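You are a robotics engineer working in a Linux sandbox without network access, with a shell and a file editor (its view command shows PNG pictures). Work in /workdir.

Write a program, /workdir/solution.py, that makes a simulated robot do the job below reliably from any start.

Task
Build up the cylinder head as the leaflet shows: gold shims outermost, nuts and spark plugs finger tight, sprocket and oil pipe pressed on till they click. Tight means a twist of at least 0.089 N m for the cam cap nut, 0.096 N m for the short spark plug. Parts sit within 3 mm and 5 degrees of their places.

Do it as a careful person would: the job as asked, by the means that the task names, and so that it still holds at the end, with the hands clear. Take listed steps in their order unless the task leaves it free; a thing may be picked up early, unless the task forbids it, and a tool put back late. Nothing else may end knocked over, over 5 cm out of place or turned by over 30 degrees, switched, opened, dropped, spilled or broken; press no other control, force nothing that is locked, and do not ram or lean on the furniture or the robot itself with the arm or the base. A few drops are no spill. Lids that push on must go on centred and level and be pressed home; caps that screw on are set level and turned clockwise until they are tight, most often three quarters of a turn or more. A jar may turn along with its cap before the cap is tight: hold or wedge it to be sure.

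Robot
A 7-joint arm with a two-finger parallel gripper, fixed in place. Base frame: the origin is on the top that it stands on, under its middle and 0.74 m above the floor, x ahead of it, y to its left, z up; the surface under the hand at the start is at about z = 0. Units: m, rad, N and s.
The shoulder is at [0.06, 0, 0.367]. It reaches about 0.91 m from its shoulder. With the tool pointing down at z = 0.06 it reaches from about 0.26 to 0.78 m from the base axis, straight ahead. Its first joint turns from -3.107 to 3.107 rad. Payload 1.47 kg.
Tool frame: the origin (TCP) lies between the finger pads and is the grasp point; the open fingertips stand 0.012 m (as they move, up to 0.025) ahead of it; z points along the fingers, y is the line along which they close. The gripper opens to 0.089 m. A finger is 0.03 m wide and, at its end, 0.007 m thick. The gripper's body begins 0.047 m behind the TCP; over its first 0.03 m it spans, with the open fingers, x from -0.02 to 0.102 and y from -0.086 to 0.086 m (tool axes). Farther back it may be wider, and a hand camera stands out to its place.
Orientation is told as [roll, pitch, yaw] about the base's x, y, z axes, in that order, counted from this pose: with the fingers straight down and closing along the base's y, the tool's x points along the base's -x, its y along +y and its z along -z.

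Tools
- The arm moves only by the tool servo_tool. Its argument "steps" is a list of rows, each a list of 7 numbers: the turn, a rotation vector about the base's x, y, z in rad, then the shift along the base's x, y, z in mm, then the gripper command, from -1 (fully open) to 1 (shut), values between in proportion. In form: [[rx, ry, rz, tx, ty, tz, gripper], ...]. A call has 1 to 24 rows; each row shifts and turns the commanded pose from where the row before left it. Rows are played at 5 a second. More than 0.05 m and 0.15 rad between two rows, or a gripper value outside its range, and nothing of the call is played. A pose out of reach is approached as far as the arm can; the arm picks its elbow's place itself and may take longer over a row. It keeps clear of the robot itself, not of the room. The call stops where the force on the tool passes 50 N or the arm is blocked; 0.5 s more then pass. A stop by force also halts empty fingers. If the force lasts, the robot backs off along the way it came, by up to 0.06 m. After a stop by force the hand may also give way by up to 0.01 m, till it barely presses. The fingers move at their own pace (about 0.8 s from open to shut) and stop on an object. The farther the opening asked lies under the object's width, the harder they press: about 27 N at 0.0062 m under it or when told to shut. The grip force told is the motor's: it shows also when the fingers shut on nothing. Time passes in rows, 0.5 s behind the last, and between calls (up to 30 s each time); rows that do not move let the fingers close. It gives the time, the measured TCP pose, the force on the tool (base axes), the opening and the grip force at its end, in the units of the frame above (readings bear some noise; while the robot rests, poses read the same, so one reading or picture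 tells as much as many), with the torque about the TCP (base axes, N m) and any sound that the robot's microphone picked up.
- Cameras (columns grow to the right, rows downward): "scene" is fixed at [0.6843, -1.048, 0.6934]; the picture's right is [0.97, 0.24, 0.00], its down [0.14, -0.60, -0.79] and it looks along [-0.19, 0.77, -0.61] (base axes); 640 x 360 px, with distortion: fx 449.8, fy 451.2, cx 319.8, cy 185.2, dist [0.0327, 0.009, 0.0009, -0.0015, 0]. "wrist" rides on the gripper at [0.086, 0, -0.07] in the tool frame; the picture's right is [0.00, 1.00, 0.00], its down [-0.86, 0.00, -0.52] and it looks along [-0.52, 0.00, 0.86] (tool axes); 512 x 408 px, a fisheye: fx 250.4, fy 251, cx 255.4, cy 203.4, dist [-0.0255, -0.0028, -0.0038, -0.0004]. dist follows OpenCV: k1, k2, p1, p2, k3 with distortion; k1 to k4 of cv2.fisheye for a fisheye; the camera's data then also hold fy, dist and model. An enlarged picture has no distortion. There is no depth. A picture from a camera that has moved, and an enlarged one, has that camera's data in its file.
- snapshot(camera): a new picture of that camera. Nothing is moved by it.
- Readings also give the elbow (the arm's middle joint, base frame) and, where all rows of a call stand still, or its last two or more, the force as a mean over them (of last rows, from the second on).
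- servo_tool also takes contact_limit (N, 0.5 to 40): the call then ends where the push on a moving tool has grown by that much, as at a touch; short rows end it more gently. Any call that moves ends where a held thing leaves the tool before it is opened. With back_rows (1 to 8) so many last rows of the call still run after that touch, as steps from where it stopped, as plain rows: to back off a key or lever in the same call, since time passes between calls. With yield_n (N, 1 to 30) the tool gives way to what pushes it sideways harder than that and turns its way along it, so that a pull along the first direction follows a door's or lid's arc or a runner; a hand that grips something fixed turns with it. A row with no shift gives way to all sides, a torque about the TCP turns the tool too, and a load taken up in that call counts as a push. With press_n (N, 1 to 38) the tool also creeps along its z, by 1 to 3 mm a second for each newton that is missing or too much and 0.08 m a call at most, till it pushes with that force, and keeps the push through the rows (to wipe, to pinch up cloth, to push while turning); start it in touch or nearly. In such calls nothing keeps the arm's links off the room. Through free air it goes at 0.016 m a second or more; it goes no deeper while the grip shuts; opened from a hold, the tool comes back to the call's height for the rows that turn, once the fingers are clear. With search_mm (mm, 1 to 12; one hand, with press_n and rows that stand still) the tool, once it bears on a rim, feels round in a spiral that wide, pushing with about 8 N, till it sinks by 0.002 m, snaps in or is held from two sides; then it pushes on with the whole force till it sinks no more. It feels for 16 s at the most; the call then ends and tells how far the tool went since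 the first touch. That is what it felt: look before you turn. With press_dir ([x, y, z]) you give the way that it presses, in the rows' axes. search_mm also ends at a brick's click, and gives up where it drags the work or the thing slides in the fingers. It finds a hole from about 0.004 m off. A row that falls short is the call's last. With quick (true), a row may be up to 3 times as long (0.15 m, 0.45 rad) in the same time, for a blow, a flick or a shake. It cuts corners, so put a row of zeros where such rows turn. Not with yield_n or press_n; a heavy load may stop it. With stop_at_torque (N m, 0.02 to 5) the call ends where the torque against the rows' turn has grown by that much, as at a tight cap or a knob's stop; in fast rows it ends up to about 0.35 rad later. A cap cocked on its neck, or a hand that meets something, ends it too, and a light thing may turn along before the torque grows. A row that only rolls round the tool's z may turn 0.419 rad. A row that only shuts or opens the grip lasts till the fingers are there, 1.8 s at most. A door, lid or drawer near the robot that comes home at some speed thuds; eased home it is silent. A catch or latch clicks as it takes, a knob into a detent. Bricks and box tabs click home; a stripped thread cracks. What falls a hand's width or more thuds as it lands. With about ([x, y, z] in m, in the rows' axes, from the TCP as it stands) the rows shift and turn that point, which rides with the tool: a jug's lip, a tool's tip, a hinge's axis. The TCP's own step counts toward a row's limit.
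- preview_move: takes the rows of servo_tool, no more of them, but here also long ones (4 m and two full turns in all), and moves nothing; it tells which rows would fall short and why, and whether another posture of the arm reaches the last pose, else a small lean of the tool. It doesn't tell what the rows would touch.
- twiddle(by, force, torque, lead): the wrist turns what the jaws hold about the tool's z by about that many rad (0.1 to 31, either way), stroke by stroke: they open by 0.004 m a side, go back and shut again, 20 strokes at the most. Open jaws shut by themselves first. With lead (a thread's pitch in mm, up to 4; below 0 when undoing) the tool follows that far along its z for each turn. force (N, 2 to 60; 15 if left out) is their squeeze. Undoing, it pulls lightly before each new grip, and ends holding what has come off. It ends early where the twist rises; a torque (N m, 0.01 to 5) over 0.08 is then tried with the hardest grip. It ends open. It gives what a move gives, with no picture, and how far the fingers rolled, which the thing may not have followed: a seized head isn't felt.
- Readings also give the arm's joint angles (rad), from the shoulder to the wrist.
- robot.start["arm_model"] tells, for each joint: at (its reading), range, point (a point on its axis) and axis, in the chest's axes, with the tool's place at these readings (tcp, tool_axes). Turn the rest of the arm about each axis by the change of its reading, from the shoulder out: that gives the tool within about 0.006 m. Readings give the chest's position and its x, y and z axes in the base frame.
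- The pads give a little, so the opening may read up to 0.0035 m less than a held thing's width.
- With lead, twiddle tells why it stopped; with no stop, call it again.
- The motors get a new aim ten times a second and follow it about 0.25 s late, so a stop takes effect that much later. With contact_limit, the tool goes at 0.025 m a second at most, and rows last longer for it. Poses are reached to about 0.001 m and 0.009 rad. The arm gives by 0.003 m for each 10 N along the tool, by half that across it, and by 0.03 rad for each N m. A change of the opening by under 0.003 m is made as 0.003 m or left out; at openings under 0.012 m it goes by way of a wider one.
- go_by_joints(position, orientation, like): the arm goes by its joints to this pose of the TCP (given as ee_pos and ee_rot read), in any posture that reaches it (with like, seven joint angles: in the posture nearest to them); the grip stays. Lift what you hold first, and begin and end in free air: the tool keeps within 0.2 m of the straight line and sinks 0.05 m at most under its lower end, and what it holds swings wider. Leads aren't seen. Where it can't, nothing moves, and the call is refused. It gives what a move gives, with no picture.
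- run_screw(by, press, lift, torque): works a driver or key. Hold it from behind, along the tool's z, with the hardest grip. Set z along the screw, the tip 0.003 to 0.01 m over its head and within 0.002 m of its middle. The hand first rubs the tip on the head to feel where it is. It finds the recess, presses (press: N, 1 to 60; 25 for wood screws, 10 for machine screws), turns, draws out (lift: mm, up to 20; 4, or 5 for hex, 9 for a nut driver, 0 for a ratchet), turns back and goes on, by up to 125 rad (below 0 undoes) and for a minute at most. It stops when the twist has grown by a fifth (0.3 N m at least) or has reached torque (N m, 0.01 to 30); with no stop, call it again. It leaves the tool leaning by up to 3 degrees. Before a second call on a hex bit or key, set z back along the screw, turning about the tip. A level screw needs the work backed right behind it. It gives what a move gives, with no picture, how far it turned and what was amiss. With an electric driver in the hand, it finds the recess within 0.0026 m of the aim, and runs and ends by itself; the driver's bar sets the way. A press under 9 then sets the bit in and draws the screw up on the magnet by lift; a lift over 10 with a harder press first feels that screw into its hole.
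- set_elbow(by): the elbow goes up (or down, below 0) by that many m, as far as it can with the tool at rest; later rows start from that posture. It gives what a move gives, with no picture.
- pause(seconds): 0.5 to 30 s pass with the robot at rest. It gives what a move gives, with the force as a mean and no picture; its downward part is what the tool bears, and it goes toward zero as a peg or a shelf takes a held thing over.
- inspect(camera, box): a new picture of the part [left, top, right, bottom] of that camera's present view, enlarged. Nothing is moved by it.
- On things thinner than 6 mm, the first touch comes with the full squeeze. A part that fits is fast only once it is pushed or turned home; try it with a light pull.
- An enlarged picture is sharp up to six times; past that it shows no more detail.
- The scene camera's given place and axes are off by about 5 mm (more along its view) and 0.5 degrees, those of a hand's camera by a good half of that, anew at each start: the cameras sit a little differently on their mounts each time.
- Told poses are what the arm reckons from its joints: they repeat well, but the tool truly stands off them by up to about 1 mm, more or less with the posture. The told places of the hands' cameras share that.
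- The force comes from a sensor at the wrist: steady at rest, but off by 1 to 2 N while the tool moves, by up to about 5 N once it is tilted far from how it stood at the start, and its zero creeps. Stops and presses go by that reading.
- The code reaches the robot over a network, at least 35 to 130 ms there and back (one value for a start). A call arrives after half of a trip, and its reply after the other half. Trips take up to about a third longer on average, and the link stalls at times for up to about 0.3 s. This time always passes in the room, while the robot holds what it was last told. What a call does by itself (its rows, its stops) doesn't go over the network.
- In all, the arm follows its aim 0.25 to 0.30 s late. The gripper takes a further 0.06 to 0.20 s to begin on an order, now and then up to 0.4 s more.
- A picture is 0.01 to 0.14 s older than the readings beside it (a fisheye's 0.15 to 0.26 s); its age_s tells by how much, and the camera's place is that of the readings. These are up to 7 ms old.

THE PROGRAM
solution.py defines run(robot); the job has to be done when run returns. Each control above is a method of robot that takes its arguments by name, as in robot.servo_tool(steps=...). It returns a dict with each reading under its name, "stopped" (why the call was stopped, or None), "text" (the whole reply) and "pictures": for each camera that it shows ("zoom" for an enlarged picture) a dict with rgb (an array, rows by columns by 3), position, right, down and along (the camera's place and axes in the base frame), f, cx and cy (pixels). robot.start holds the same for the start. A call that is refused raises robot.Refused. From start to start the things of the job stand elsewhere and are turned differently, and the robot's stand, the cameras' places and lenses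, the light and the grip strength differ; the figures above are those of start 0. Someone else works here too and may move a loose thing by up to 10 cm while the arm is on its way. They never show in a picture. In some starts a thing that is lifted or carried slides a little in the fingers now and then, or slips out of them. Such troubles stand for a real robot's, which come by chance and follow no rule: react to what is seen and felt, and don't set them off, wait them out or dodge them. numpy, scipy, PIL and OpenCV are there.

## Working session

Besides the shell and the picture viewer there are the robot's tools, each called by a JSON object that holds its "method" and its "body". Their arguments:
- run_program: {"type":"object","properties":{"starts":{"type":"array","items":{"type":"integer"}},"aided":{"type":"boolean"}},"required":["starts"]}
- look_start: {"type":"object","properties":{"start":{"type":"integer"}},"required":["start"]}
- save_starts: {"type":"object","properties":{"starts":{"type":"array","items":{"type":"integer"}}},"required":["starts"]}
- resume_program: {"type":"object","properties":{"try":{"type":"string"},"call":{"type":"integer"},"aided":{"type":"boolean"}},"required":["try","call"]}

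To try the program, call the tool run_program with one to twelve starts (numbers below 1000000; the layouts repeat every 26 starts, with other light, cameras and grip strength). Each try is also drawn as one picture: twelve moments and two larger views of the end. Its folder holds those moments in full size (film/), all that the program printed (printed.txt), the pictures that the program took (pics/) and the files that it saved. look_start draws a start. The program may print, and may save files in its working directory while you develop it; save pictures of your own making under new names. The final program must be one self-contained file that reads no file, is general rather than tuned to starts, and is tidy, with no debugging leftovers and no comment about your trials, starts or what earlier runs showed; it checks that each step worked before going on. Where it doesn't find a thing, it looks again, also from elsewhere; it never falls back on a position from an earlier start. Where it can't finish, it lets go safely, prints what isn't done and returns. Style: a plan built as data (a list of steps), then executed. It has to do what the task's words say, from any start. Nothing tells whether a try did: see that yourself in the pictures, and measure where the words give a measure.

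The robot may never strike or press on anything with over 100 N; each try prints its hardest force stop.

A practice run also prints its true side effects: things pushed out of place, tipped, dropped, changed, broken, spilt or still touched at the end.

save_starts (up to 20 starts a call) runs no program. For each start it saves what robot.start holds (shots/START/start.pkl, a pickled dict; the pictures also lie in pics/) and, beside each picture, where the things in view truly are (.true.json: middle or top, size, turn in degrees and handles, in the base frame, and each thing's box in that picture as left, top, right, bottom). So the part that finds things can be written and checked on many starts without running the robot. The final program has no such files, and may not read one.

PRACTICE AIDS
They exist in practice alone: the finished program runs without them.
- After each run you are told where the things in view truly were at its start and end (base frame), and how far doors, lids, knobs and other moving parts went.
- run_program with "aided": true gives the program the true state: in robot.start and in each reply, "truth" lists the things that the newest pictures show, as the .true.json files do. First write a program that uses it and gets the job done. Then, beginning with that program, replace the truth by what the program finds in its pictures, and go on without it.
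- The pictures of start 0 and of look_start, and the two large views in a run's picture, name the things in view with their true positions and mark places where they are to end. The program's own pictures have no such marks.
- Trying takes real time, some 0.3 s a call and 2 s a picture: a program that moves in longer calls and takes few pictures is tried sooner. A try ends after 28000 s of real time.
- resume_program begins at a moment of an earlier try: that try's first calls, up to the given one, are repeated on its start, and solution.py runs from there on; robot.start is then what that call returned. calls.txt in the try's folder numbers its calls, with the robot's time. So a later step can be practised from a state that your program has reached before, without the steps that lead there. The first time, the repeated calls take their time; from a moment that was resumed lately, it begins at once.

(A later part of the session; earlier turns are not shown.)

View /workdir/v/a.png

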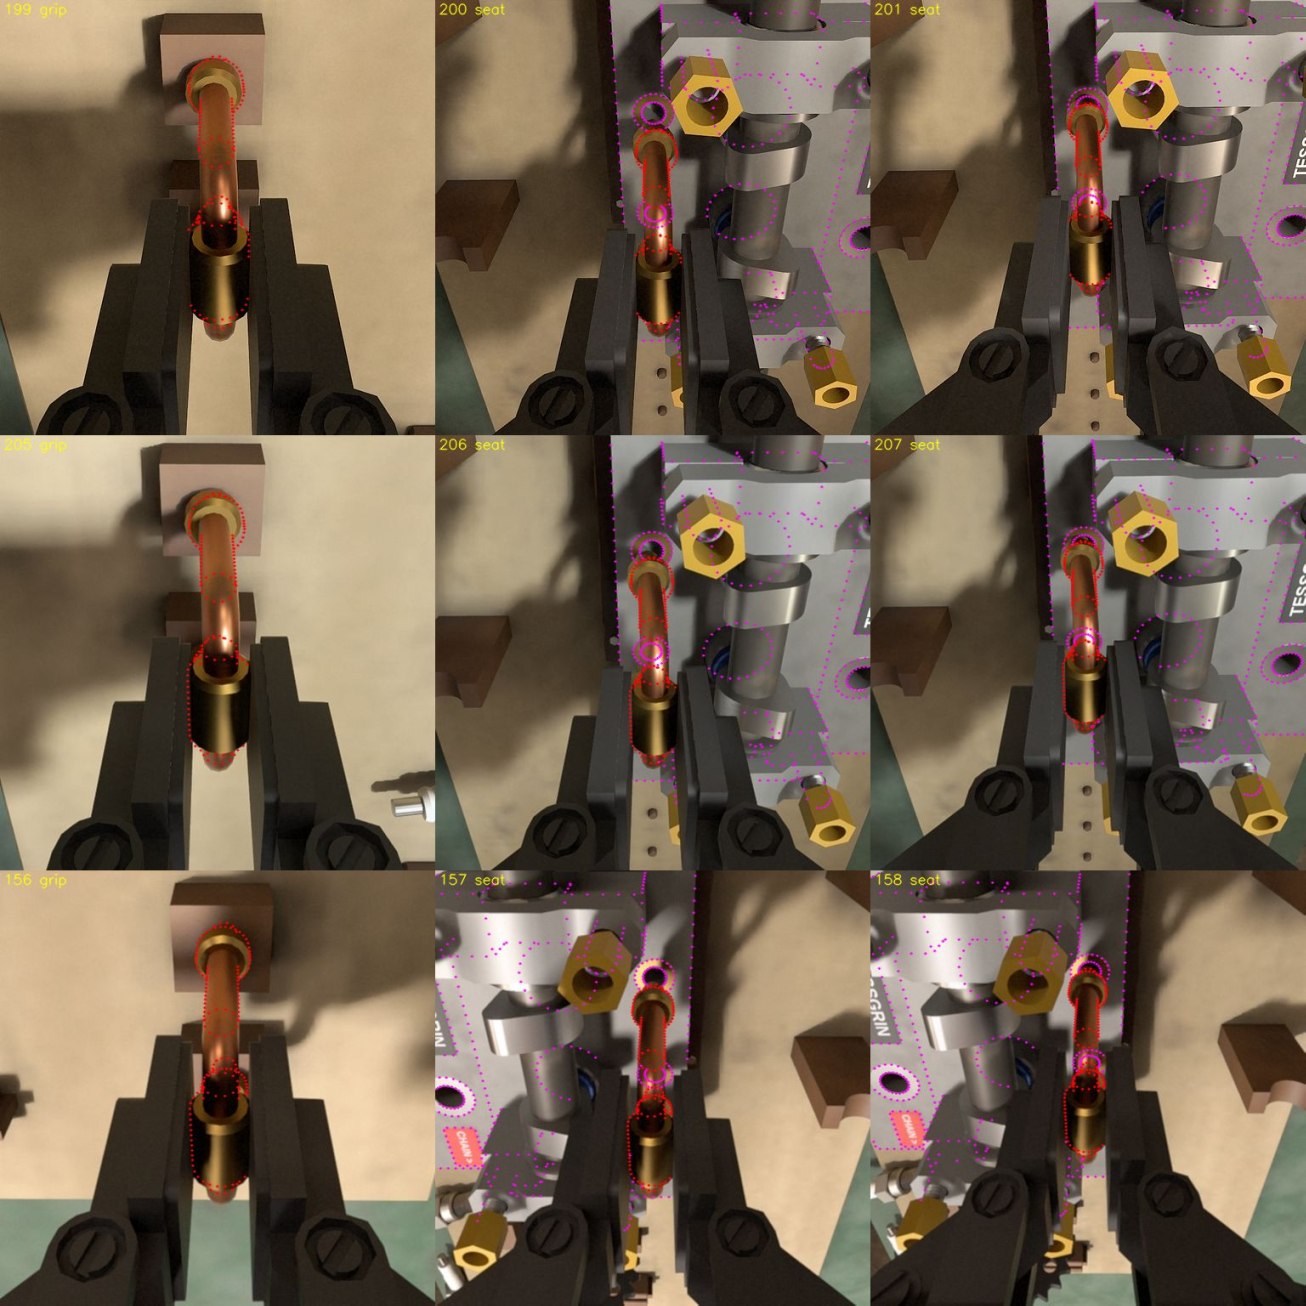

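```bash
cd /workdir; w() { awk -v a=$2 -v b=$3 '$1+0>=a && $1+0<=b' runs/023_start$1/log.txt | grep -v "verify" | cut -c1-${4:-215}; }; echo == 27; w 27 568 600; w 27 690 703;  w 27 905 985; echo == 25; w 25 405 420; w 25 505 525
```

```text
== 27
 568.2   track True 0.97 len146 moved (0.5,-1.5,0.0)  TRUE-est(-1.1,0.2,0.4) t90
 572.5   grip w14.8 0.89 dhand(-0.4,0.5,-0.0) (-0.1,0.1,-0.0)  TRUE-est(-0.8,1.1,0.4) t90
 581.8    said ['the forearm leant on something, up to 52 N', 'hardest press of base, trunk or arm so far: 52 N', 'stopped in row 5: the arm was blocked (forearm on something outside); the commanded pose is now the 
 581.8   set down 
 581.8 PRINT nut at (50, 23): stopped on the way
 582.6    said ['hardest press of base, trunk or arm so far: 52 N'] at (-168.8,-90.5,150.6) F (0.2,1.1,1.4) w14.8
 586.1    said ['the forearm leant on something, up to 45 N', 'hardest press of base, trunk or arm so far: 52 N'] at (-168.5,-91.3,151.1) F (0.3,1.2,1.1) w14.8
 586.1   straighten -1.87 1.34 1.09 1.95 -0.41 -0.02 -1.05 > -0.95 0.70 0.06 1.82 1.79 0.73 -2.41 4.3s
 588.6    said ['hardest press of base, trunk or arm so far: 52 N'] at (35.9,37.2,369.0) F (-0.2,0.4,1.2) w14.8
 591.9    said ['hardest press of base, trunk or arm so far: 52 N', 'stopped in row 11: the held thing left the tool; the commanded pose is now the measured one'] at (-164.8,-86.6,81.6) F (0.7,1.3,1.4) w0.0
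 591.9   set down 
 591.9 PRINT nut at (50, 23): stopped on the way
 593.1    said ['hardest press of base, trunk or arm so far: 52 N'] at (-164.7,-86.6,81.5) F (0.4,1.0,1.5) w20.0
 594.1    said ['hardest press of base, trunk or arm so far: 52 N'] at (-165.3,-87.0,122.2) F (0.4,1.1,1.4) w20.0
 597.4    said ['hardest press of base, trunk or arm so far: 52 N'] at (-100.0,-88.7,281.4) F (0.6,0.0,1.0) w20.0
 598.3    said ['hardest press of base, trunk or arm so far: 52 N'] at (-99.9,-88.9,281.2) F (0.4,0.3,1.1) w20.0
 600.0    said ['hardest press of base, trunk or arm so far: 52 N'] at (-99.7,-88.6,281.8) F (0.5,0.4,1.9) w20.0
 600.0   straighten 0.11 0.54 -0.85 1.72 0.28 0.88 0.63 > -0.56 0.39 -0.04 1.72 -0.22 0.87 0.95 2.6s
 691.2    said ['hardest press of base, trunk or arm so far: 52 N'] at (226.8,1.8,55.4) F (-0.2,0.2,-0.1) w38.4
 692.4    said ['hardest press of base, trunk or arm so far: 52 N'] at (226.8,1.8,55.4) F (-0.7,0.1,0.3) w26.8
 692.4   grip w26.8 0.75 dhand(-0.7,0.5,-0.0) (0.0,0.0,-0.0)  TRUE-est(0.2,0.5,-1.0) t90
 693.7    said ['hardest press of base, trunk or arm so far: 52 N'] at (226.5,1.3,105.2) F (-0.7,0.6,-0.2) w26.8
 698.1    said ['heard: thud', 'hardest press of base, trunk or arm so far: 52 N', 'stopped in row 19: the held thing left the tool; the commanded pose is now the measured one'] at (172.1,-0.8,145.3) F (-0.2,0.1,0.5
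 698.1 PRINT spacer at (108, 0): stopped on the way
 699.3    said ['hardest press of base, trunk or arm so far: 52 N'] at (172.1,-0.8,145.2) F (-0.7,-0.0,0.3) w20.0
 700.3    said ['hardest press of base, trunk or arm so far: 52 N'] at (172.3,-0.2,185.7) F (-0.7,0.3,-0.5) w20.0
 701.7    said ['hardest press of base, trunk or arm so far: 52 N'] at (226.1,40.2,281.2) F (-0.0,0.6,1.0) w20.0
 907.3    said ['hardest press of base, trunk or arm so far: 52 N'] at (373.5,-89.6,155.5) F (-0.6,0.3,-0.2) w20.4
 907.3 examine plug True (410.5,-108.1,12.0)z0.02 moved (-0.3,3.4,0.4) ev 123 114 154 143 100 92 es 81/0.58 121/0.67 123/0.67 126/0.68 55/0.52 26/0.46 
 907.3 PLAN plug at (50, -64) (410.5,-108.1,12.0)z0.02 seat c1.6 w12 -29/0 o22 > 59/0 o22 at (65.7,-73.1,115.9) 0s
 910.1    said ['hardest press of base, trunk or arm so far: 52 N'] at (373.6,-89.7,155.4) F (-0.7,0.2,-0.1) w29.2
 911.1    said ['hardest press of base, trunk or arm so far: 52 N'] at (373.5,-89.7,155.4) F (-0.8,0.3,-0.4) w22.0
 913.6    said ['hardest press of base, trunk or arm so far: 52 N'] at (414.7,-130.0,70.5) F (0.8,0.3,0.0) w22.0
 913.6   track True 0.66 len310 moved (-0.7,-2.0,-0.0) 
 914.6    said ['hardest press of base, trunk or arm so far: 52 N'] at (413.7,-132.1,70.7) F (1.2,0.3,0.4) w22.0
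 916.8    said ['hardest press of base, trunk or arm so far: 52 N'] at (413.9,-131.8,29.9) F (1.2,0.5,0.1) w22.0
 918.0    said ['hardest press of base, trunk or arm so far: 52 N'] at (413.8,-131.8,29.8) F (0.7,0.3,0.3) w11.2
 918.0   grip w11.2 0.69 dhand(1.0,0.8,-0.5) (0.1,-0.2,0.1) 
 919.3    said ['hardest press of base, trunk or arm so far: 52 N'] at (413.7,-132.6,80.3) F (0.8,0.4,-0.4) w11.2
 924.8    said ['hardest press of base, trunk or arm so far: 52 N'] at (64.2,-72.9,131.9) F (3.7,0.8,3.0) w11.2
 925.6    said ['hardest press of base, trunk or arm so far: 52 N'] at (64.2,-72.6,131.4) F (3.8,0.6,2.5) w11.2
 925.6   seat 0.56/0.68 slid (0.9,0.0,2.2) dhand(0.0,0.1,0.0) (0.0,-0.0,0.0) head 0.82 (-0.0,-0.5,-0.2) off (0.2,1.5,25.2) 
 926.9    said ['hardest press of base, trunk or arm so far: 52 N'] at (64.6,-74.1,120.0) F (4.3,1.3,3.0) w11.2
 926.9   seat 0.54/0.74 slid (1.1,-0.0,2.1) dhand(1.1,0.0,2.2) (-0.0,4.1,-0.0) head 0.81 (-0.1,-0.5,-0.3) off (-1.7,1.5,14.0) 
 928.3    said ['hardest press of base, trunk or arm so far: 52 N'] at (65.0,-74.5,123.2) F (3.7,1.1,3.3) w11.2
 928.3   seat 0.67/0.71 slid (-0.1,-0.0,0.2) dhand(0.0,-0.0,0.0) (-0.0,0.0,-0.0) head 0.81 (0.1,-0.3,-0.3) off (0.1,0.0,15.4) 
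 929.7    said ['hardest press of base, trunk or arm so far: 52 N'] at (64.8,-74.6,123.1) F (4.2,2.0,7.4) w11.2
 930.8    said ['hardest press of base, trunk or arm so far: 52 N', 'stopped in row 3: TOUCH'] at (64.9,-74.7,123.0) F (3.7,1.3,3.9) w11.2
 931.8    said ['hardest press of base, trunk or arm so far: 52 N'] at (64.8,-74.9,123.0) F (4.1,1.3,5.7) w11.2
 931.8   push False gap 15.6 aside 0.7 F (4.1,1.3,5.7)
 932.8    said ['hardest press of base, trunk or arm so far: 52 N'] at (64.3,-74.9,131.9) F (3.5,1.1,2.3) w11.2
 934.6    said ['hardest press of base, trunk or arm so far: 52 N'] at (64.7,-73.6,132.7) F (3.9,0.9,2.2) w11.2
 934.6   seat 0.56/0.61 slid (-2.5,-0.0,2.1) dhand(-0.0,0.0,-0.0) (-0.0,-0.0,-0.0) head 0.79 (-0.2,0.1,-0.3) off (-0.1,0.6,25.3) 
 936.0    said ['hardest press of base, trunk or arm so far: 52 N'] at (64.3,-74.9,122.8) F (3.6,1.5,5.5) w11.2
 936.0   seat 0.48/0.55 slid (-2.4,-0.0,1.5) dhand(-0.0,0.0,-0.0) (0.0,-0.0,-0.0) head 0.78 (-0.0,-0.7,-0.2) off (-0.3,0.1,15.2) 
 937.4    said ['hardest press of base, trunk or arm so far: 52 N'] at (64.5,-74.6,122.8) F (3.3,2.1,8.3) w11.2
 938.5    said ['hardest press of base, trunk or arm so far: 52 N', 'stopped in row 3: TOUCH'] at (64.8,-74.4,122.8) F (3.8,1.8,4.2) w11.2
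 939.5    said ['hardest press of base, trunk or arm so far: 52 N'] at (65.2,-74.3,122.7) F (2.8,1.4,5.8) w11.2
 939.5   push False gap 15.3 aside 0.7 F (2.8,1.4,5.8)
 940.5    said ['hardest press of base, trunk or arm so far: 52 N'] at (65.6,-74.8,131.3) F (3.9,0.9,2.0) w11.2
 942.3    said ['hardest press of base, trunk or arm so far: 52 N'] at (65.9,-73.9,132.9) F (3.5,1.0,2.8) w11.2
 942.3   seat 0.54/0.58 slid (-0.1,-0.0,-0.2) dhand(-0.0,0.0,-0.0) (0.0,-0.0,0.0) head 0.78 (0.0,-0.0,-0.3) off (1.0,0.2,25.3) 
 943.7    said ['hardest press of base, trunk or arm so far: 52 N'] at (64.5,-74.6,122.7) F (3.2,1.4,5.7) w11.2
 943.7   seat 0.51/0.54 slid (-2.4,-0.1,1.5) dhand(-0.0,0.0,-0.0) (0.0,-0.0,0.0) head 0.79 (0.1,-0.2,-0.3) off (-0.4,0.3,15.1) 
 945.0    said ['hardest press of base, trunk or arm so far: 52 N'] at (64.4,-74.7,122.7) F (2.9,1.7,8.0) w11.2
 946.1    said ['hardest press of base, trunk or arm so far: 52 N', 'stopped in row 2: TOUCH'] at (64.7,-74.8,122.8) F (3.4,1.2,3.6) w11.2
 947.1    said ['hardest press of base, trunk or arm so far: 52 N'] at (64.7,-75.1,122.8) F (3.2,2.5,6.8) w11.2
 947.1   push False gap 15.4 aside 0.9 F (3.2,2.5,6.8)
 947.1 PRINT plug at (50, -64): it does not go in
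 948.1    said ['hardest press of base, trunk or arm so far: 52 N'] at (65.7,-74.4,131.6) F (3.8,0.9,2.4) w11.2
 952.2    said ['hardest press of base, trunk or arm so far: 52 N'] at (36.3,36.7,366.8) F (0.1,0.3,-0.1) w10.8
 953.2    said ['hardest press of base, trunk or arm so far: 52 N'] at (35.5,36.3,368.5) F (-0.2,0.6,0.2) w10.8
 954.3    said ['hardest press of base, trunk or arm so far: 52 N'] at (35.5,36.3,368.6) F (-0.1,0.6,0.3) w10.8
 955.9    said ['hardest press of base, trunk or arm so far: 52 N'] at (36.0,36.1,367.6) F (-0.0,0.8,0.2) w10.8
 955.9   straighten 0.18 -0.44 -0.67 2.32 -0.36 0.95 0.27 > -0.55 -0.34 -0.01 2.35 -0.01 0.89 0.01 2.7s
 959.3    said ['hardest press of base, trunk or arm so far: 52 N'] at (413.0,-126.4,76.7) F (0.4,0.5,-0.4) w10.8
 960.5    said ['hardest press of base, trunk or arm so far: 52 N'] at (412.6,-125.1,52.9) F (0.1,0.5,-0.9) w10.8
 962.5    said ['hardest press of base, trunk or arm so far: 52 N'] at (412.8,-125.6,36.3) F (0.4,-0.4,2.0) w10.8
 963.7    said ['hardest press of base, trunk or arm so far: 52 N'] at (412.6,-124.8,34.6) F (0.3,0.4,0.0) w21.6
 964.7    said ['hardest press of base, trunk or arm so far: 52 N'] at (412.7,-124.8,75.4) F (0.3,0.5,0.3) w21.6
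 964.7   set down 0.46/0.48/0.61/0.34/0.38/0.64/0.44/0.36
 966.8    said ['hardest press of base, trunk or arm so far: 52 N'] at (404.5,-114.0,159.1) F (-0.4,0.4,-0.3) w21.6
 970.1    said ['hardest press of base, trunk or arm so far: 52 N'] at (374.4,-90.9,154.7) F (-0.5,0.1,0.0) w21.6
 970.1 examine plug True (409.1,-107.0,10.6)z-0.00 moved (-2.0,1.8,0.2) ev 132 131 138 107 70 67 es 133/0.70 133/0.69 123/0.68 90/0.60 28/0.46 6/0.41 
 970.1 PLAN plug at (50, -64) (409.1,-107.0,10.6)z-0.00 seat c2.6 w10 -30/0 o20 > 59/0 o20 at (60.6,-82.3,119.7) 1s
 973.2    said ['hardest press of base, trunk or arm so far: 52 N'] at (374.3,-91.0,154.7) F (-0.6,0.2,-0.4) w21.6
 974.7    said ['hardest press of base, trunk or arm so far: 52 N'] at (373.1,-90.5,154.0) F (-0.5,-0.0,-0.1) w21.6
 974.7   straighten -0.41 0.42 0.62 2.13 -0.33 0.65 -0.64 > 0.18 0.35 0.02 2.15 0.05 0.61 -0.91 4.6s
 975.7    said ['hardest press of base, trunk or arm so far: 52 N'] at (373.3,-90.6,154.1) F (-0.5,0.2,-0.1) w27.6
 976.7    said ['hardest press of base, trunk or arm so far: 52 N'] at (373.3,-90.6,154.0) F (-0.5,0.1,-0.1) w20.4
 979.1    said ['hardest press of base, trunk or arm so far: 52 N'] at (416.3,-132.9,71.8) F (0.7,0.3,0.1) w20.4
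 979.1   track True 0.65 len312 moved (-0.4,-0.0,-0.0) 
 980.0    said ['hardest press of base, trunk or arm so far: 52 N'] at (416.4,-132.7,72.0) F (0.6,0.5,-0.1) w20.4
 982.3    said ['hardest press of base, trunk or arm so far: 52 N'] at (416.7,-132.5,31.0) F (0.6,0.2,-0.1) w20.4
 983.5    said ['hardest press of base, trunk or arm so far: 52 N'] at (416.7,-132.6,31.1) F (0.8,0.2,0.3) w10.8
 983.5   grip w10.8 0.68 dhand(-0.3,0.3,0.2) (-0.1,0.2,-0.2) 
 984.8    said ['hardest press of base, trunk or arm so far: 52 N'] at (416.8,-132.8,81.2) F (0.8,0.5,-0.1) w10.8
== 25
 408.8   grip w13.1 0.98 dhand(-0.7,0.6,0.1) (0.0,-0.0,-0.0)  TRUE-est(-0.8,0.6,0.4) t0
 414.6    said ['stopped in row 19: the held thing left the tool; the commanded pose is now the measured one'] at (129.3,113.4,84.1) F (-0.6,-0.1,0.2) w0.0
 414.6   set down 
 414.6 PRINT nut at (-50, -23): stopped on the way
 509.6   track True 0.81 len146 moved (-0.5,-0.1,0.0)  TRUE-est(0.4,0.5,-0.1) t90
 512.7    said ['stopped in row 5: TOUCH'] at (71.8,190.0,37.9) F (-0.5,0.0,0.3) w19.2
 513.6    said ['stopped in row 1: TOUCH'] at (71.8,190.0,37.9) F (-0.5,0.0,-0.1) w19.2
 520.9 stock nut(71,188,7 z-0.0) plug(151,-143,15 z0.3) plug(165,0,24 z0.0) nut(-225,-100,21 z1.0) nut(110,118,21 z0.0) shims ['g', 'b', 'g', 'b'] 0s
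 520.9 PRINT nut at (-50, 23): the fingers met something
```

```bash
cd /workdir; w() { awk -v a=$2 -v b=$3 '$1+0>=a && $1+0<=b' runs/023_start$1/log.txt | grep -v "verify\|straighten" | cut -c1-${4:-200}; }; echo == 25; w 25 560 860 | grep -v "track\|set down\|TOUCH"; echo == 14; w 14 815 1070 | grep -v "seat 0\|gauge"
```

```text
== 25
 563.4 examine nut True (-225.4,-100.3,21.6)z1.00 moved (-0.3,0.0,0.1) ev 85 83 25 35 23 81 es 111/0.97 111/0.97 3/0.42 16/0.48 15/0.48  TRUE-est(0.2,0.4,0.4) t0
 563.4 PLAN nut at (-50, 23) (-225.4,-100.3,21.6)z1.00 seat c0.0 w13 0/0 o23 > 0/0 o23 at (-50.0,23.0,154.7) 0s
 572.6   grip w13.1 0.97 dhand(0.1,0.7,0.0) (0.0,-0.0,-0.0)  TRUE-est(1.1,0.6,0.4) t0
 576.2   seat 0.91/0.91 slid (-0.2,-0.0,0.2) dhand(0.0,-0.0,0.0) (-0.0,-0.0,-0.0) head 0.83 (-0.7,-0.7,-0.2) off (0.7,1.1,22.3)  TRUE-est(0.1,0.5,0.4) t0
 577.4   seat 0.86/0.87 slid (-0.5,-0.0,0.4) dhand(-0.0,-0.0,0.0) (0.0,-0.0,-0.0) head 0.78 (-0.3,-0.4,-0.2) off (-0.5,-0.2,10.8)  TRUE-est(0.8,0.5,-0.1) t0
 580.1   push True gap 7.4 aside 0.2 F (-0.3,0.0,0.3)
 588.7    said ['fingers rolled: 2.199', 'strokes: 2'] at (-49.1,23.1,153.2) F (-0.5,0.1,0.0) w21.3
 589.7   gauge views 1 best 0.63 head 0.75 gap 6.8 aside 0.1  TRUE-est(-0.1,0.1,-0.3) t0
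 595.7 examine nut True (-167.1,-95.0,21.4)z1.00 moved (-5.5,-1.8,-0.1) ev 6 69 31 19 17 5 es -9/0.35 110/0.96 13/0.47 -1/0.39 -5/0.38  TRUE-est(1.0,0.0,0.6) t180
 595.7 PLAN nut at (50, -23) (-167.1,-95.0,21.4)z1.00 seat c0.1 w13 0/0 o23 > 0/0 o23 at (50.0,-23.0,157.7) 0s
 604.3   grip w12.7 0.86 dhand(0.4,0.7,0.0) (-0.0,-0.0,0.0)  TRUE-est(0.1,0.4,0.6) t180
 608.6   seat 0.77/0.78 slid (-0.5,-0.0,0.6) dhand(0.0,-0.0,0.0) (-0.0,-0.0,-0.0) head 0.85 (0.1,0.0,-0.6) off (0.2,-0.2,22.7)  TRUE-est(0.8,0.3,0.4) t180
 609.9   seat 0.82/0.82 slid (-0.0,-0.0,0.0) dhand(0.0,-0.0,0.0) (-0.0,-0.0,0.0) head 0.85 (-0.4,0.1,-0.6) off (0.2,0.7,10.8)  TRUE-est(0.3,0.3,0.3) t180
 612.6   push True gap 5.8 aside 0.7 F (-0.6,0.1,-0.1)
 614.6 PRINT nut at (50, -23): it does not catch the thread
 634.1 examine nut True (71.6,188.6,6.5)z0.00 moved (-0.3,-0.1,-0.6) ev 80 80 9 10 74 66 es 106/0.94 107/0.95 -10/0.35 -18/0.31  TRUE-est(0.5,0.3,0.5) t90
 634.1 PLAN nut at (50, -23) (71.6,188.6,6.5)z0.00 DOWN c9.9 w15 -1/0 o20 > -1/0 o25 at (-180.1,-99.3,42.3) 7s
 655.4   grip w14.8 0.81 dhand(0.3,0.5,-0.0) (0.0,-0.0,-0.1)  TRUE-est(0.6,-0.0,0.4) t90
 677.0 examine nut True (-420.2,19.8,6.9)z-1.00 moved (-0.0,0.6,0.4) ev 92 87 32 22 31 80 es 109/0.96 109/0.96 19/0.50 -1/0.40 13/0.47  TRUE-est(0.2,0.5,0.1) t180
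 677.0 PLAN nut at (50, -23) (-420.2,19.8,6.9)z-1.00 DOWN c9.7 w15 60/0 o25 > -10/0 o25 at (-371.7,-82.4,29.2) 3s
 687.5   grip w14.8 0.92 dhand(0.2,0.6,0.3) (-0.0,-0.0,0.1)  TRUE-est(0.5,1.0,0.0) t179
 704.7 examine nut True (-184.0,-102.4,21.6)z0.00 moved (1.9,-4.0,0.1) ev 24 91 16 19 20 36 es 11/0.46 108/0.95 -15/0.32 -10/0.35  TRUE-est(-0.1,0.4,0.4) t90
 704.7 PLAN nut at (50, -23) (-184.0,-102.4,21.6)z0.00 DOWN c3.9 w15 0/0 o23 > 61/0 o25 at (-183.6,-86.4,42.0) 2s
 715.8   grip w15.2 0.89 dhand(0.6,0.6,0.0) (-0.0,-0.1,-0.1)  TRUE-est(0.8,0.2,0.5) t90
 731.7 examine nut True (-180.6,-95.6,21.6)z1.00 moved (-4.8,-1.2,0.1) ev 15 81 37 27 12 33 es 2/0.41 110/0.96 25/0.54 10/0.45 -19/0.30  TRUE-est(0.5,-0.4,0.4) t180
 731.7 PLAN nut at (50, -23) (-180.6,-95.6,21.6)z1.00 seat c0.1 w13 0/0 o23 > 0/0 o23 at (50.0,-23.0,157.7) 0s
 740.1   grip w12.7 0.87 dhand(0.6,0.7,0.0) (0.0,-0.0,0.0)  TRUE-est(0.4,0.0,0.4) t180
 744.5   seat 0.73/0.73 slid (-0.4,-0.0,0.5) dhand(0.0,-0.0,0.0) (0.0,-0.0,-0.0) head 0.85 (-0.7,-0.1,-0.5) off (0.2,0.2,22.1)  TRUE-est(0.5,0.0,-0.0) t180
 745.8   seat 0.77/0.78 slid (-0.6,-0.0,0.6) dhand(0.0,-0.0,0.0) (0.0,-0.0,-0.0) head 0.86 (-0.4,0.0,-0.3) off (-1.0,0.0,10.6)  TRUE-est(0.5,0.0,0.1) t180
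 747.1   seat 0.74/0.74 slid (-0.6,-0.0,0.6) dhand(0.0,-0.0,0.0) (0.0,-0.0,0.0) head 0.87 (-0.5,-0.1,-0.3) off (0.6,-0.5,11.0)  TRUE-est(0.9,0.6,-0.2) t180
 750.0   push True gap 5.4 aside 0.5 F (-0.5,-0.1,-0.4)
 752.0 PRINT nut at (50, -23): it does not catch the thread
 769.5 examine nut True (-373.2,-72.9,6.6)z-0.00 moved (3.1,1.6,0.1) ev 84 84 26 29 76 79 es 109/0.96 108/0.96 6/0.43 7/0.44  TRUE-est(0.1,0.1,0.4) t90
 769.5 PLAN nut at (50, -23) (-373.2,-72.9,6.6)z-0.00 DOWN c4.4 w15 0/0 o25 > 61/0 o25 at (-297.2,-92.9,42.0) 4s
 786.8   grip w14.8 0.88 dhand(0.3,0.6,-0.0) (-0.1,0.0,0.0)  TRUE-est(-0.9,0.3,0.4) t90
 810.3 examine nut True (-290.5,-97.5,21.5)z1.00 moved (-2.6,-4.3,0.0) ev 8 66 18 27 15 9 es -14/0.33 112/0.97 6/0.43 20/0.51 6/0.43  TRUE-est(0.3,0.6,0.5) t0
 810.3 PLAN nut at (50, -23) (-290.5,-97.5,21.5)z1.00 seat c0.1 w13 0/0 o23 > 0/0 o23 at (50.0,-23.0,157.7) 0s
 818.6   grip w12.7 0.89 dhand(-0.1,0.7,-0.0) (0.0,0.0,0.0)  TRUE-est(0.8,-0.2,0.5) t0
 823.6   seat 0.76/0.76 slid (0.4,-0.0,-0.4) dhand(0.0,-0.0,0.0) (0.0,-0.0,-0.0) head 0.88 (-0.7,-0.0,-0.3) off (-0.2,0.6,22.1)  TRUE-est(1.0,0.5,0.7) t0
 824.9   seat 0.81/0.82 slid (-0.6,-0.0,0.6) dhand(0.0,-0.0,0.0) (0.0,-0.0,-0.0) head 0.87 (-0.5,0.1,-0.3) off (-1.2,-0.3,10.9)  TRUE-est(0.7,0.2,-0.2) t0
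 826.1   seat 0.76/0.76 slid (-0.3,-0.0,0.3) dhand(0.0,-0.0,0.0) (-0.0,-0.0,-0.0) head 0.86 (-0.2,-0.0,-0.5) off (0.4,0.7,11.0)  TRUE-est(0.8,0.4,-0.0) t1
 828.9   push True gap 7.4 aside 0.6 F (-0.6,0.3,-0.1)
 837.5    said ['fingers rolled: 2.199', 'strokes: 2'] at (50.3,-23.3,156.1) F (-0.6,0.3,-0.4) w21.3
 838.5   gauge views 1 best 0.66 head 0.91 gap 6.6 aside 0.1  TRUE-est(-0.1,-0.1,-0.1) t0
 847.4 examine nut True (-420.7,18.9,6.9)z-1.00 moved (0.3,-0.3,0.4) ev 71 67 31 18 20 81 es 109/0.96 109/0.96 20/0.51 -2/0.39 -6/0.36  TRUE-est(0.7,0.4,0.1) t180
 847.4 PLAN nut at (50, 23) (-420.7,18.9,6.9)z-1.00 DOWN c9.7 w15 59/0 o25 > -10/0 o25 at (-371.7,-82.4,29.2) 2s
 859.0   grip w14.8 0.92 dhand(0.8,0.6,1.4) (-0.0,-0.0,0.0)  TRUE-est(-0.1,1.0,0.0) t180
== 14
 832.8   track True 0.73 len325 moved (0.5,0.2,0.0) 
 838.2   grip w18.1 0.34 dhand(0.0,0.0,0.0) (0.0,0.0,0.0) 
 843.2    said ['heard: thud', 'stopped: the held thing left the tool; the commanded pose is now the measured one'] at (156.2,71.7,136.1) F (0.9,-1.2,0.2) w0.0
 849.3   set down 
 849.3 PRINT plug at (-50, -64): it slipped out of the fingers
 860.5 stock plug(-411,63,10 z0.0) shims ['g', 'b', 'g', 'b'] 1s
 880.9 stock plug(-411,63,10 z0.0) plug(152,-28,24 z0.0) shims ['g', 'b', 'g', 'b'] 13s
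 902.4 examine plug True (152.3,-28.7,24.2)z0.01 moved (0.2,-0.3,0.1) ev 124 116 122 118 98 113 es 130/0.68 126/0.68 120/0.66 138/0.71 107/0.63 127/0.69 
 902.4 PLAN plug at (-50, -64) (152.3,-28.7,24.2)z0.01 NONE 16s
 902.4 PRINT plug at (-50, -64): there is no way to take the plug
 928.8 examine plug True (152.5,-29.0,24.2)z0.01 moved (0.3,0.2,0.0) ev 131 118 132 121 83 99 es 139/0.70 122/0.66 137/0.70 135/0.70 81/0.58 107/0.64 
 928.8 PLAN plug at (-50, -64) (152.5,-29.0,24.2)z0.01 NONE 16s
 928.8 PRINT plug at (-50, -64): there is no way to take the plug
 956.8 examine plug True (-411.5,63.0,9.2)z-0.00 moved (0.3,-0.4,-1.2) ev 158 158 160 115 142 93 es 115/0.66 111/0.65 121/0.68 43/0.49 101/0.62 9/0.42 
 956.8 PLAN plug at (-50, -64) (-411.5,63.0,9.2)z-0.00 seat c2.3 w10 -30/0 o18 > 59/0 o20 at (-71.2,-64.0,119.7) 0s
 963.6   track True 0.81 len315 moved (-0.6,-0.2,0.0) 
 968.3   grip w11.2 0.77 dhand(-0.5,0.9,0.2) (0.0,-0.1,0.1) 
 980.1   push True gap 3.6 aside 1.4 F (2.4,-0.8,0.6)
 982.5 PLAN plug at (-50, -64) (-50.0,-64.0,89.8)z1.00 seat c0.3 w12 0/0 o22 > 0/0 o22 at (-50.0,-64.0,123.4) 1s
 991.0   track True 0.56 len264 moved (-0.8,0.1,0.0) 
 995.6   grip w11.2 0.56 dhand(-0.2,0.5,0.0) (0.1,-0.3,0.0) 
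 997.0    said ['stopped in row 1: TOUCH'] at (-50.7,-63.1,118.6) F (1.2,0.2,-0.5) w11.2
 997.0   push True gap 4.8 aside 1.0 F (1.2,0.2,-0.5)
 998.5    said ['stopped in row 5: TOUCH'] at (-50.7,-63.1,118.6) F (1.3,0.2,-0.3) w11.2
1006.3    said ['fingers rolled: 2.199', 'strokes: 2'] at (-49.2,-63.7,118.1) F (0.4,-0.2,-0.8) w18.1
1018.1 examine plug True (152.5,-28.6,24.3)z-0.03 moved (-0.4,0.1,0.1) ev 129 117 119 132 106 124 es 134/0.69 119/0.66 125/0.67 142/0.72 109/0.64 131/0.70 
1018.1 PLAN plug at (50, -64) (152.5,-28.6,24.3)z-0.03 NONE 17s
1018.1 PRINT plug at (50, -64): there is no way to take the plug
1046.0 examine plug True (152.5,-28.2,22.1)z-0.03 moved (-0.4,-0.1,-2.3) ev 116 84 135 140 84 123 es 144/0.72 117/0.65 148/0.72 148/0.73 77/0.57 123/0.68 
1046.0 PLAN plug at (50, -64) (152.5,-28.2,22.1)z-0.03 NONE 14s
1046.0 PRINT Stopped: there is no way to take the plug.
1062.9 PRINT Not done: plug at (50, -64)
1062.9 END real 1644s
```

```bash
cd /workdir; awk '$1+0>=545 && $1+0<=592' runs/023_start27/joints.txt | cut -c1-130 | awk 'NR%2==0' | tail -24; grep -v hardest runs/023_start27/log.txt | awk '$1+0>=540 && $1+0<=570' | cut -c1-200; awk '$1+0>=790 && $1+0<=833' runs/023_start14/log.txt | cut -c1-200; grep -c . runs/023_start27/calls.txt; awk '$2+0>570 && $2+0<590' runs/023_start27/calls.txt | cut -c1-150 | head; head -3 runs/023_start27/calls.txt | cut -c1-200; grep -l "leant\|forearm\|hardest press" runs/0*/log.txt
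```

```text
548.2 (481.8,-217.5,195.3) 0.34 0.30 -0.84 2.19 0.33 0.77 2.01 [0.1871, 0.003, 0.636]
551.0 (482.5,-217.7,196.5) -0.44 0.20 -0.04 2.19 0.02 0.74 2.24 [0.1589, -0.0489, 0.6428]
557.4 (515.1,-436.9,139.2) -1.07 0.78 0.37 1.53 -0.29 0.86 -0.69 [0.1929, -0.2021, 0.5399]
567.0 (545.9,-430.0,86.6) -0.52 0.94 -0.28 1.38 0.30 0.85 2.26 [0.283, -0.146, 0.499]
569.1 (550.2,-429.1,82.0) -0.48 0.97 -0.33 1.35 0.35 0.87 2.51 [0.2909, -0.1399, 0.491]
572.5 (549.9,-428.9,40.9) -0.49 1.05 -0.31 1.32 0.37 0.81 2.49 [0.2981, -0.1471, 0.4681]
579.5 (546.3,-431.5,121.7) -1.75 1.19 0.99 1.94 -0.13 0.00 -0.70 [0.0528, -0.286, 0.448]
582.6 (548.1,-438.1,150.6) -1.87 1.34 1.09 1.95 -0.41 -0.02 -1.05 [0.019, -0.2911, 0.411]
588.6 (420.6,-233.3,369.0) -0.78 -0.35 0.18 2.34 0.09 0.90 -0.07 [0.03, 0.0429, 0.66]
 547.2    said ['fingers rolled: 2.199', 'strokes: 2'] at (51.5,-24.8,156.3) F (-0.4,0.2,0.2) w21.2
 548.2   gauge views 1 best 0.74 head 0.77 gap 7.4 aside 0.2  TRUE-est(1.1,-0.3,-0.9) t0
 551.0   straighten 0.34 0.30 -0.84 2.19 0.33 0.77 2.01 > -0.44 0.20 -0.04 2.19 0.02 0.74 2.24 2.8s
 557.4 examine nut True (-164.1,-100.0,21.6)z0.00 moved (-0.4,0.3,0.1) ev 61 41 29 27 39 77 es 70/0.76 104/0.93 12/0.46 -0/0.40  TRUE-est(-0.6,-1.4,0.4) t90
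 557.4 PLAN nut at (50, 23) (-164.1,-100.0,21.6)z0.00 DOWN c4.2 w15 0/0 o25 > 61/0 o25 at (-165.0,-85.9,42.0) 2s
 568.2   track True 0.97 len146 moved (0.5,-1.5,0.0)  TRUE-est(-1.1,0.2,0.4) t90
 791.8    said ['stopped in row 7: TOUCH'] at (-412.8,56.0,20.5) F (0.0,0.0,-0.2) w73.9
 795.0   set down 0.44/0.54/0.46/0.31/0.57/0.53/0.58/0.58
 803.1 examine plug True (131.8,-0.8,24.0)z0.00 moved (-0.2,-0.6,-0.1) ev 86 95 93 93 76 35 es 138/0.73 127/0.70 125/0.70 127/0.70 107/0.65 19/0.45 
 803.1 PLAN plug at (-50, -64) (131.8,-0.8,24.0)z0.00 DOWN c5.2 w13 43/0 o43 > 33/0 o43 at (-222.3,148.3,51.9) 22s
 832.8   track True 0.73 len325 moved (0.5,0.2,0.0) 
693
397 571.3 s servo_tool
398 572.5 s servo_tool
399 572.6 s inspect
400 573.8 s servo_tool
401 579.5 s servo_tool
402 581.8 s servo_tool
403 582.6 s servo_tool
404 586.1 s go_by_joints
405 588.6 s servo_tool
406 588.6 s inspect
1 0.8 s servo_tool
2 6.9 s go_by_joints
3 6.9 s inspect
runs/020_start13/log.txt
runs/021_start0/log.txt
runs/023_start27/log.txt
```

View /workdir/runs/023_start27/film.png

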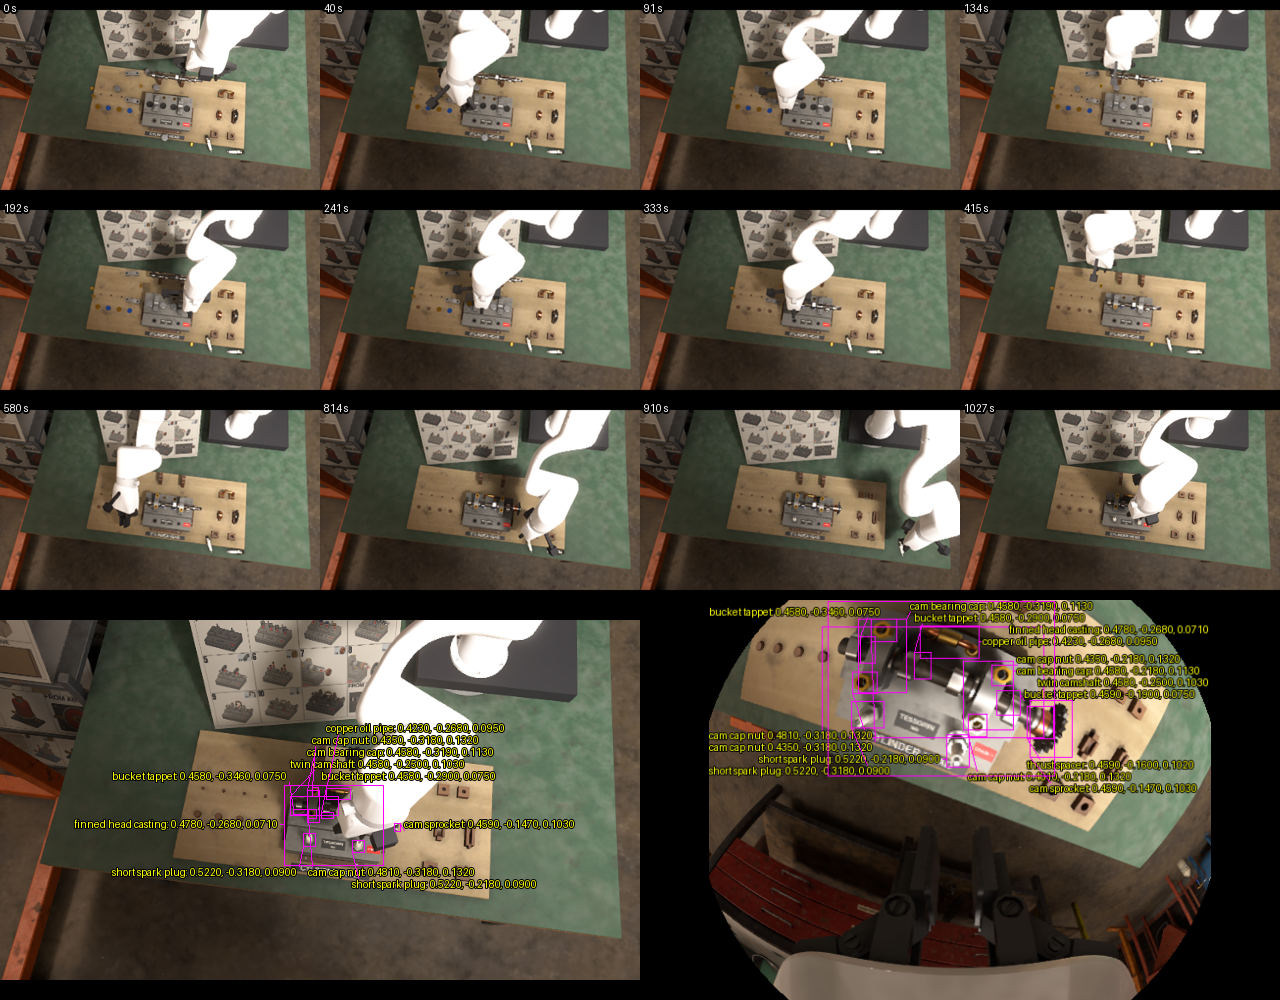

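```bash
cd /workdir; ls; wc -l src/*; cat build.sh
```

```text
__pycache__
build.sh
dev
mont.py
pics
runs
shots
solution.py
src
start0
tab.py
v
   212 src/10_geometry.py
    64 src/20_models.py
   139 src/25_kinds.py
   237 src/30_vision.py
   224 src/40_hand.py
   110 src/45_find.py
   102 src/47_parts.py
   142 src/50_bench.py
   238 src/55_scout.py
   260 src/60_grasp.py
   259 src/70_fitter.py
  1987 total
#!/bin/sh
# build.sh            -> the final program;  build.sh a.py b.py -> library + those files (development)
if [ $# -eq 0 ]; then cat src/*.py > solution.py; else cat src/*.py "$@" > solution.py; fi
python3 -m py_compile solution.py && wc -l solution.py
```

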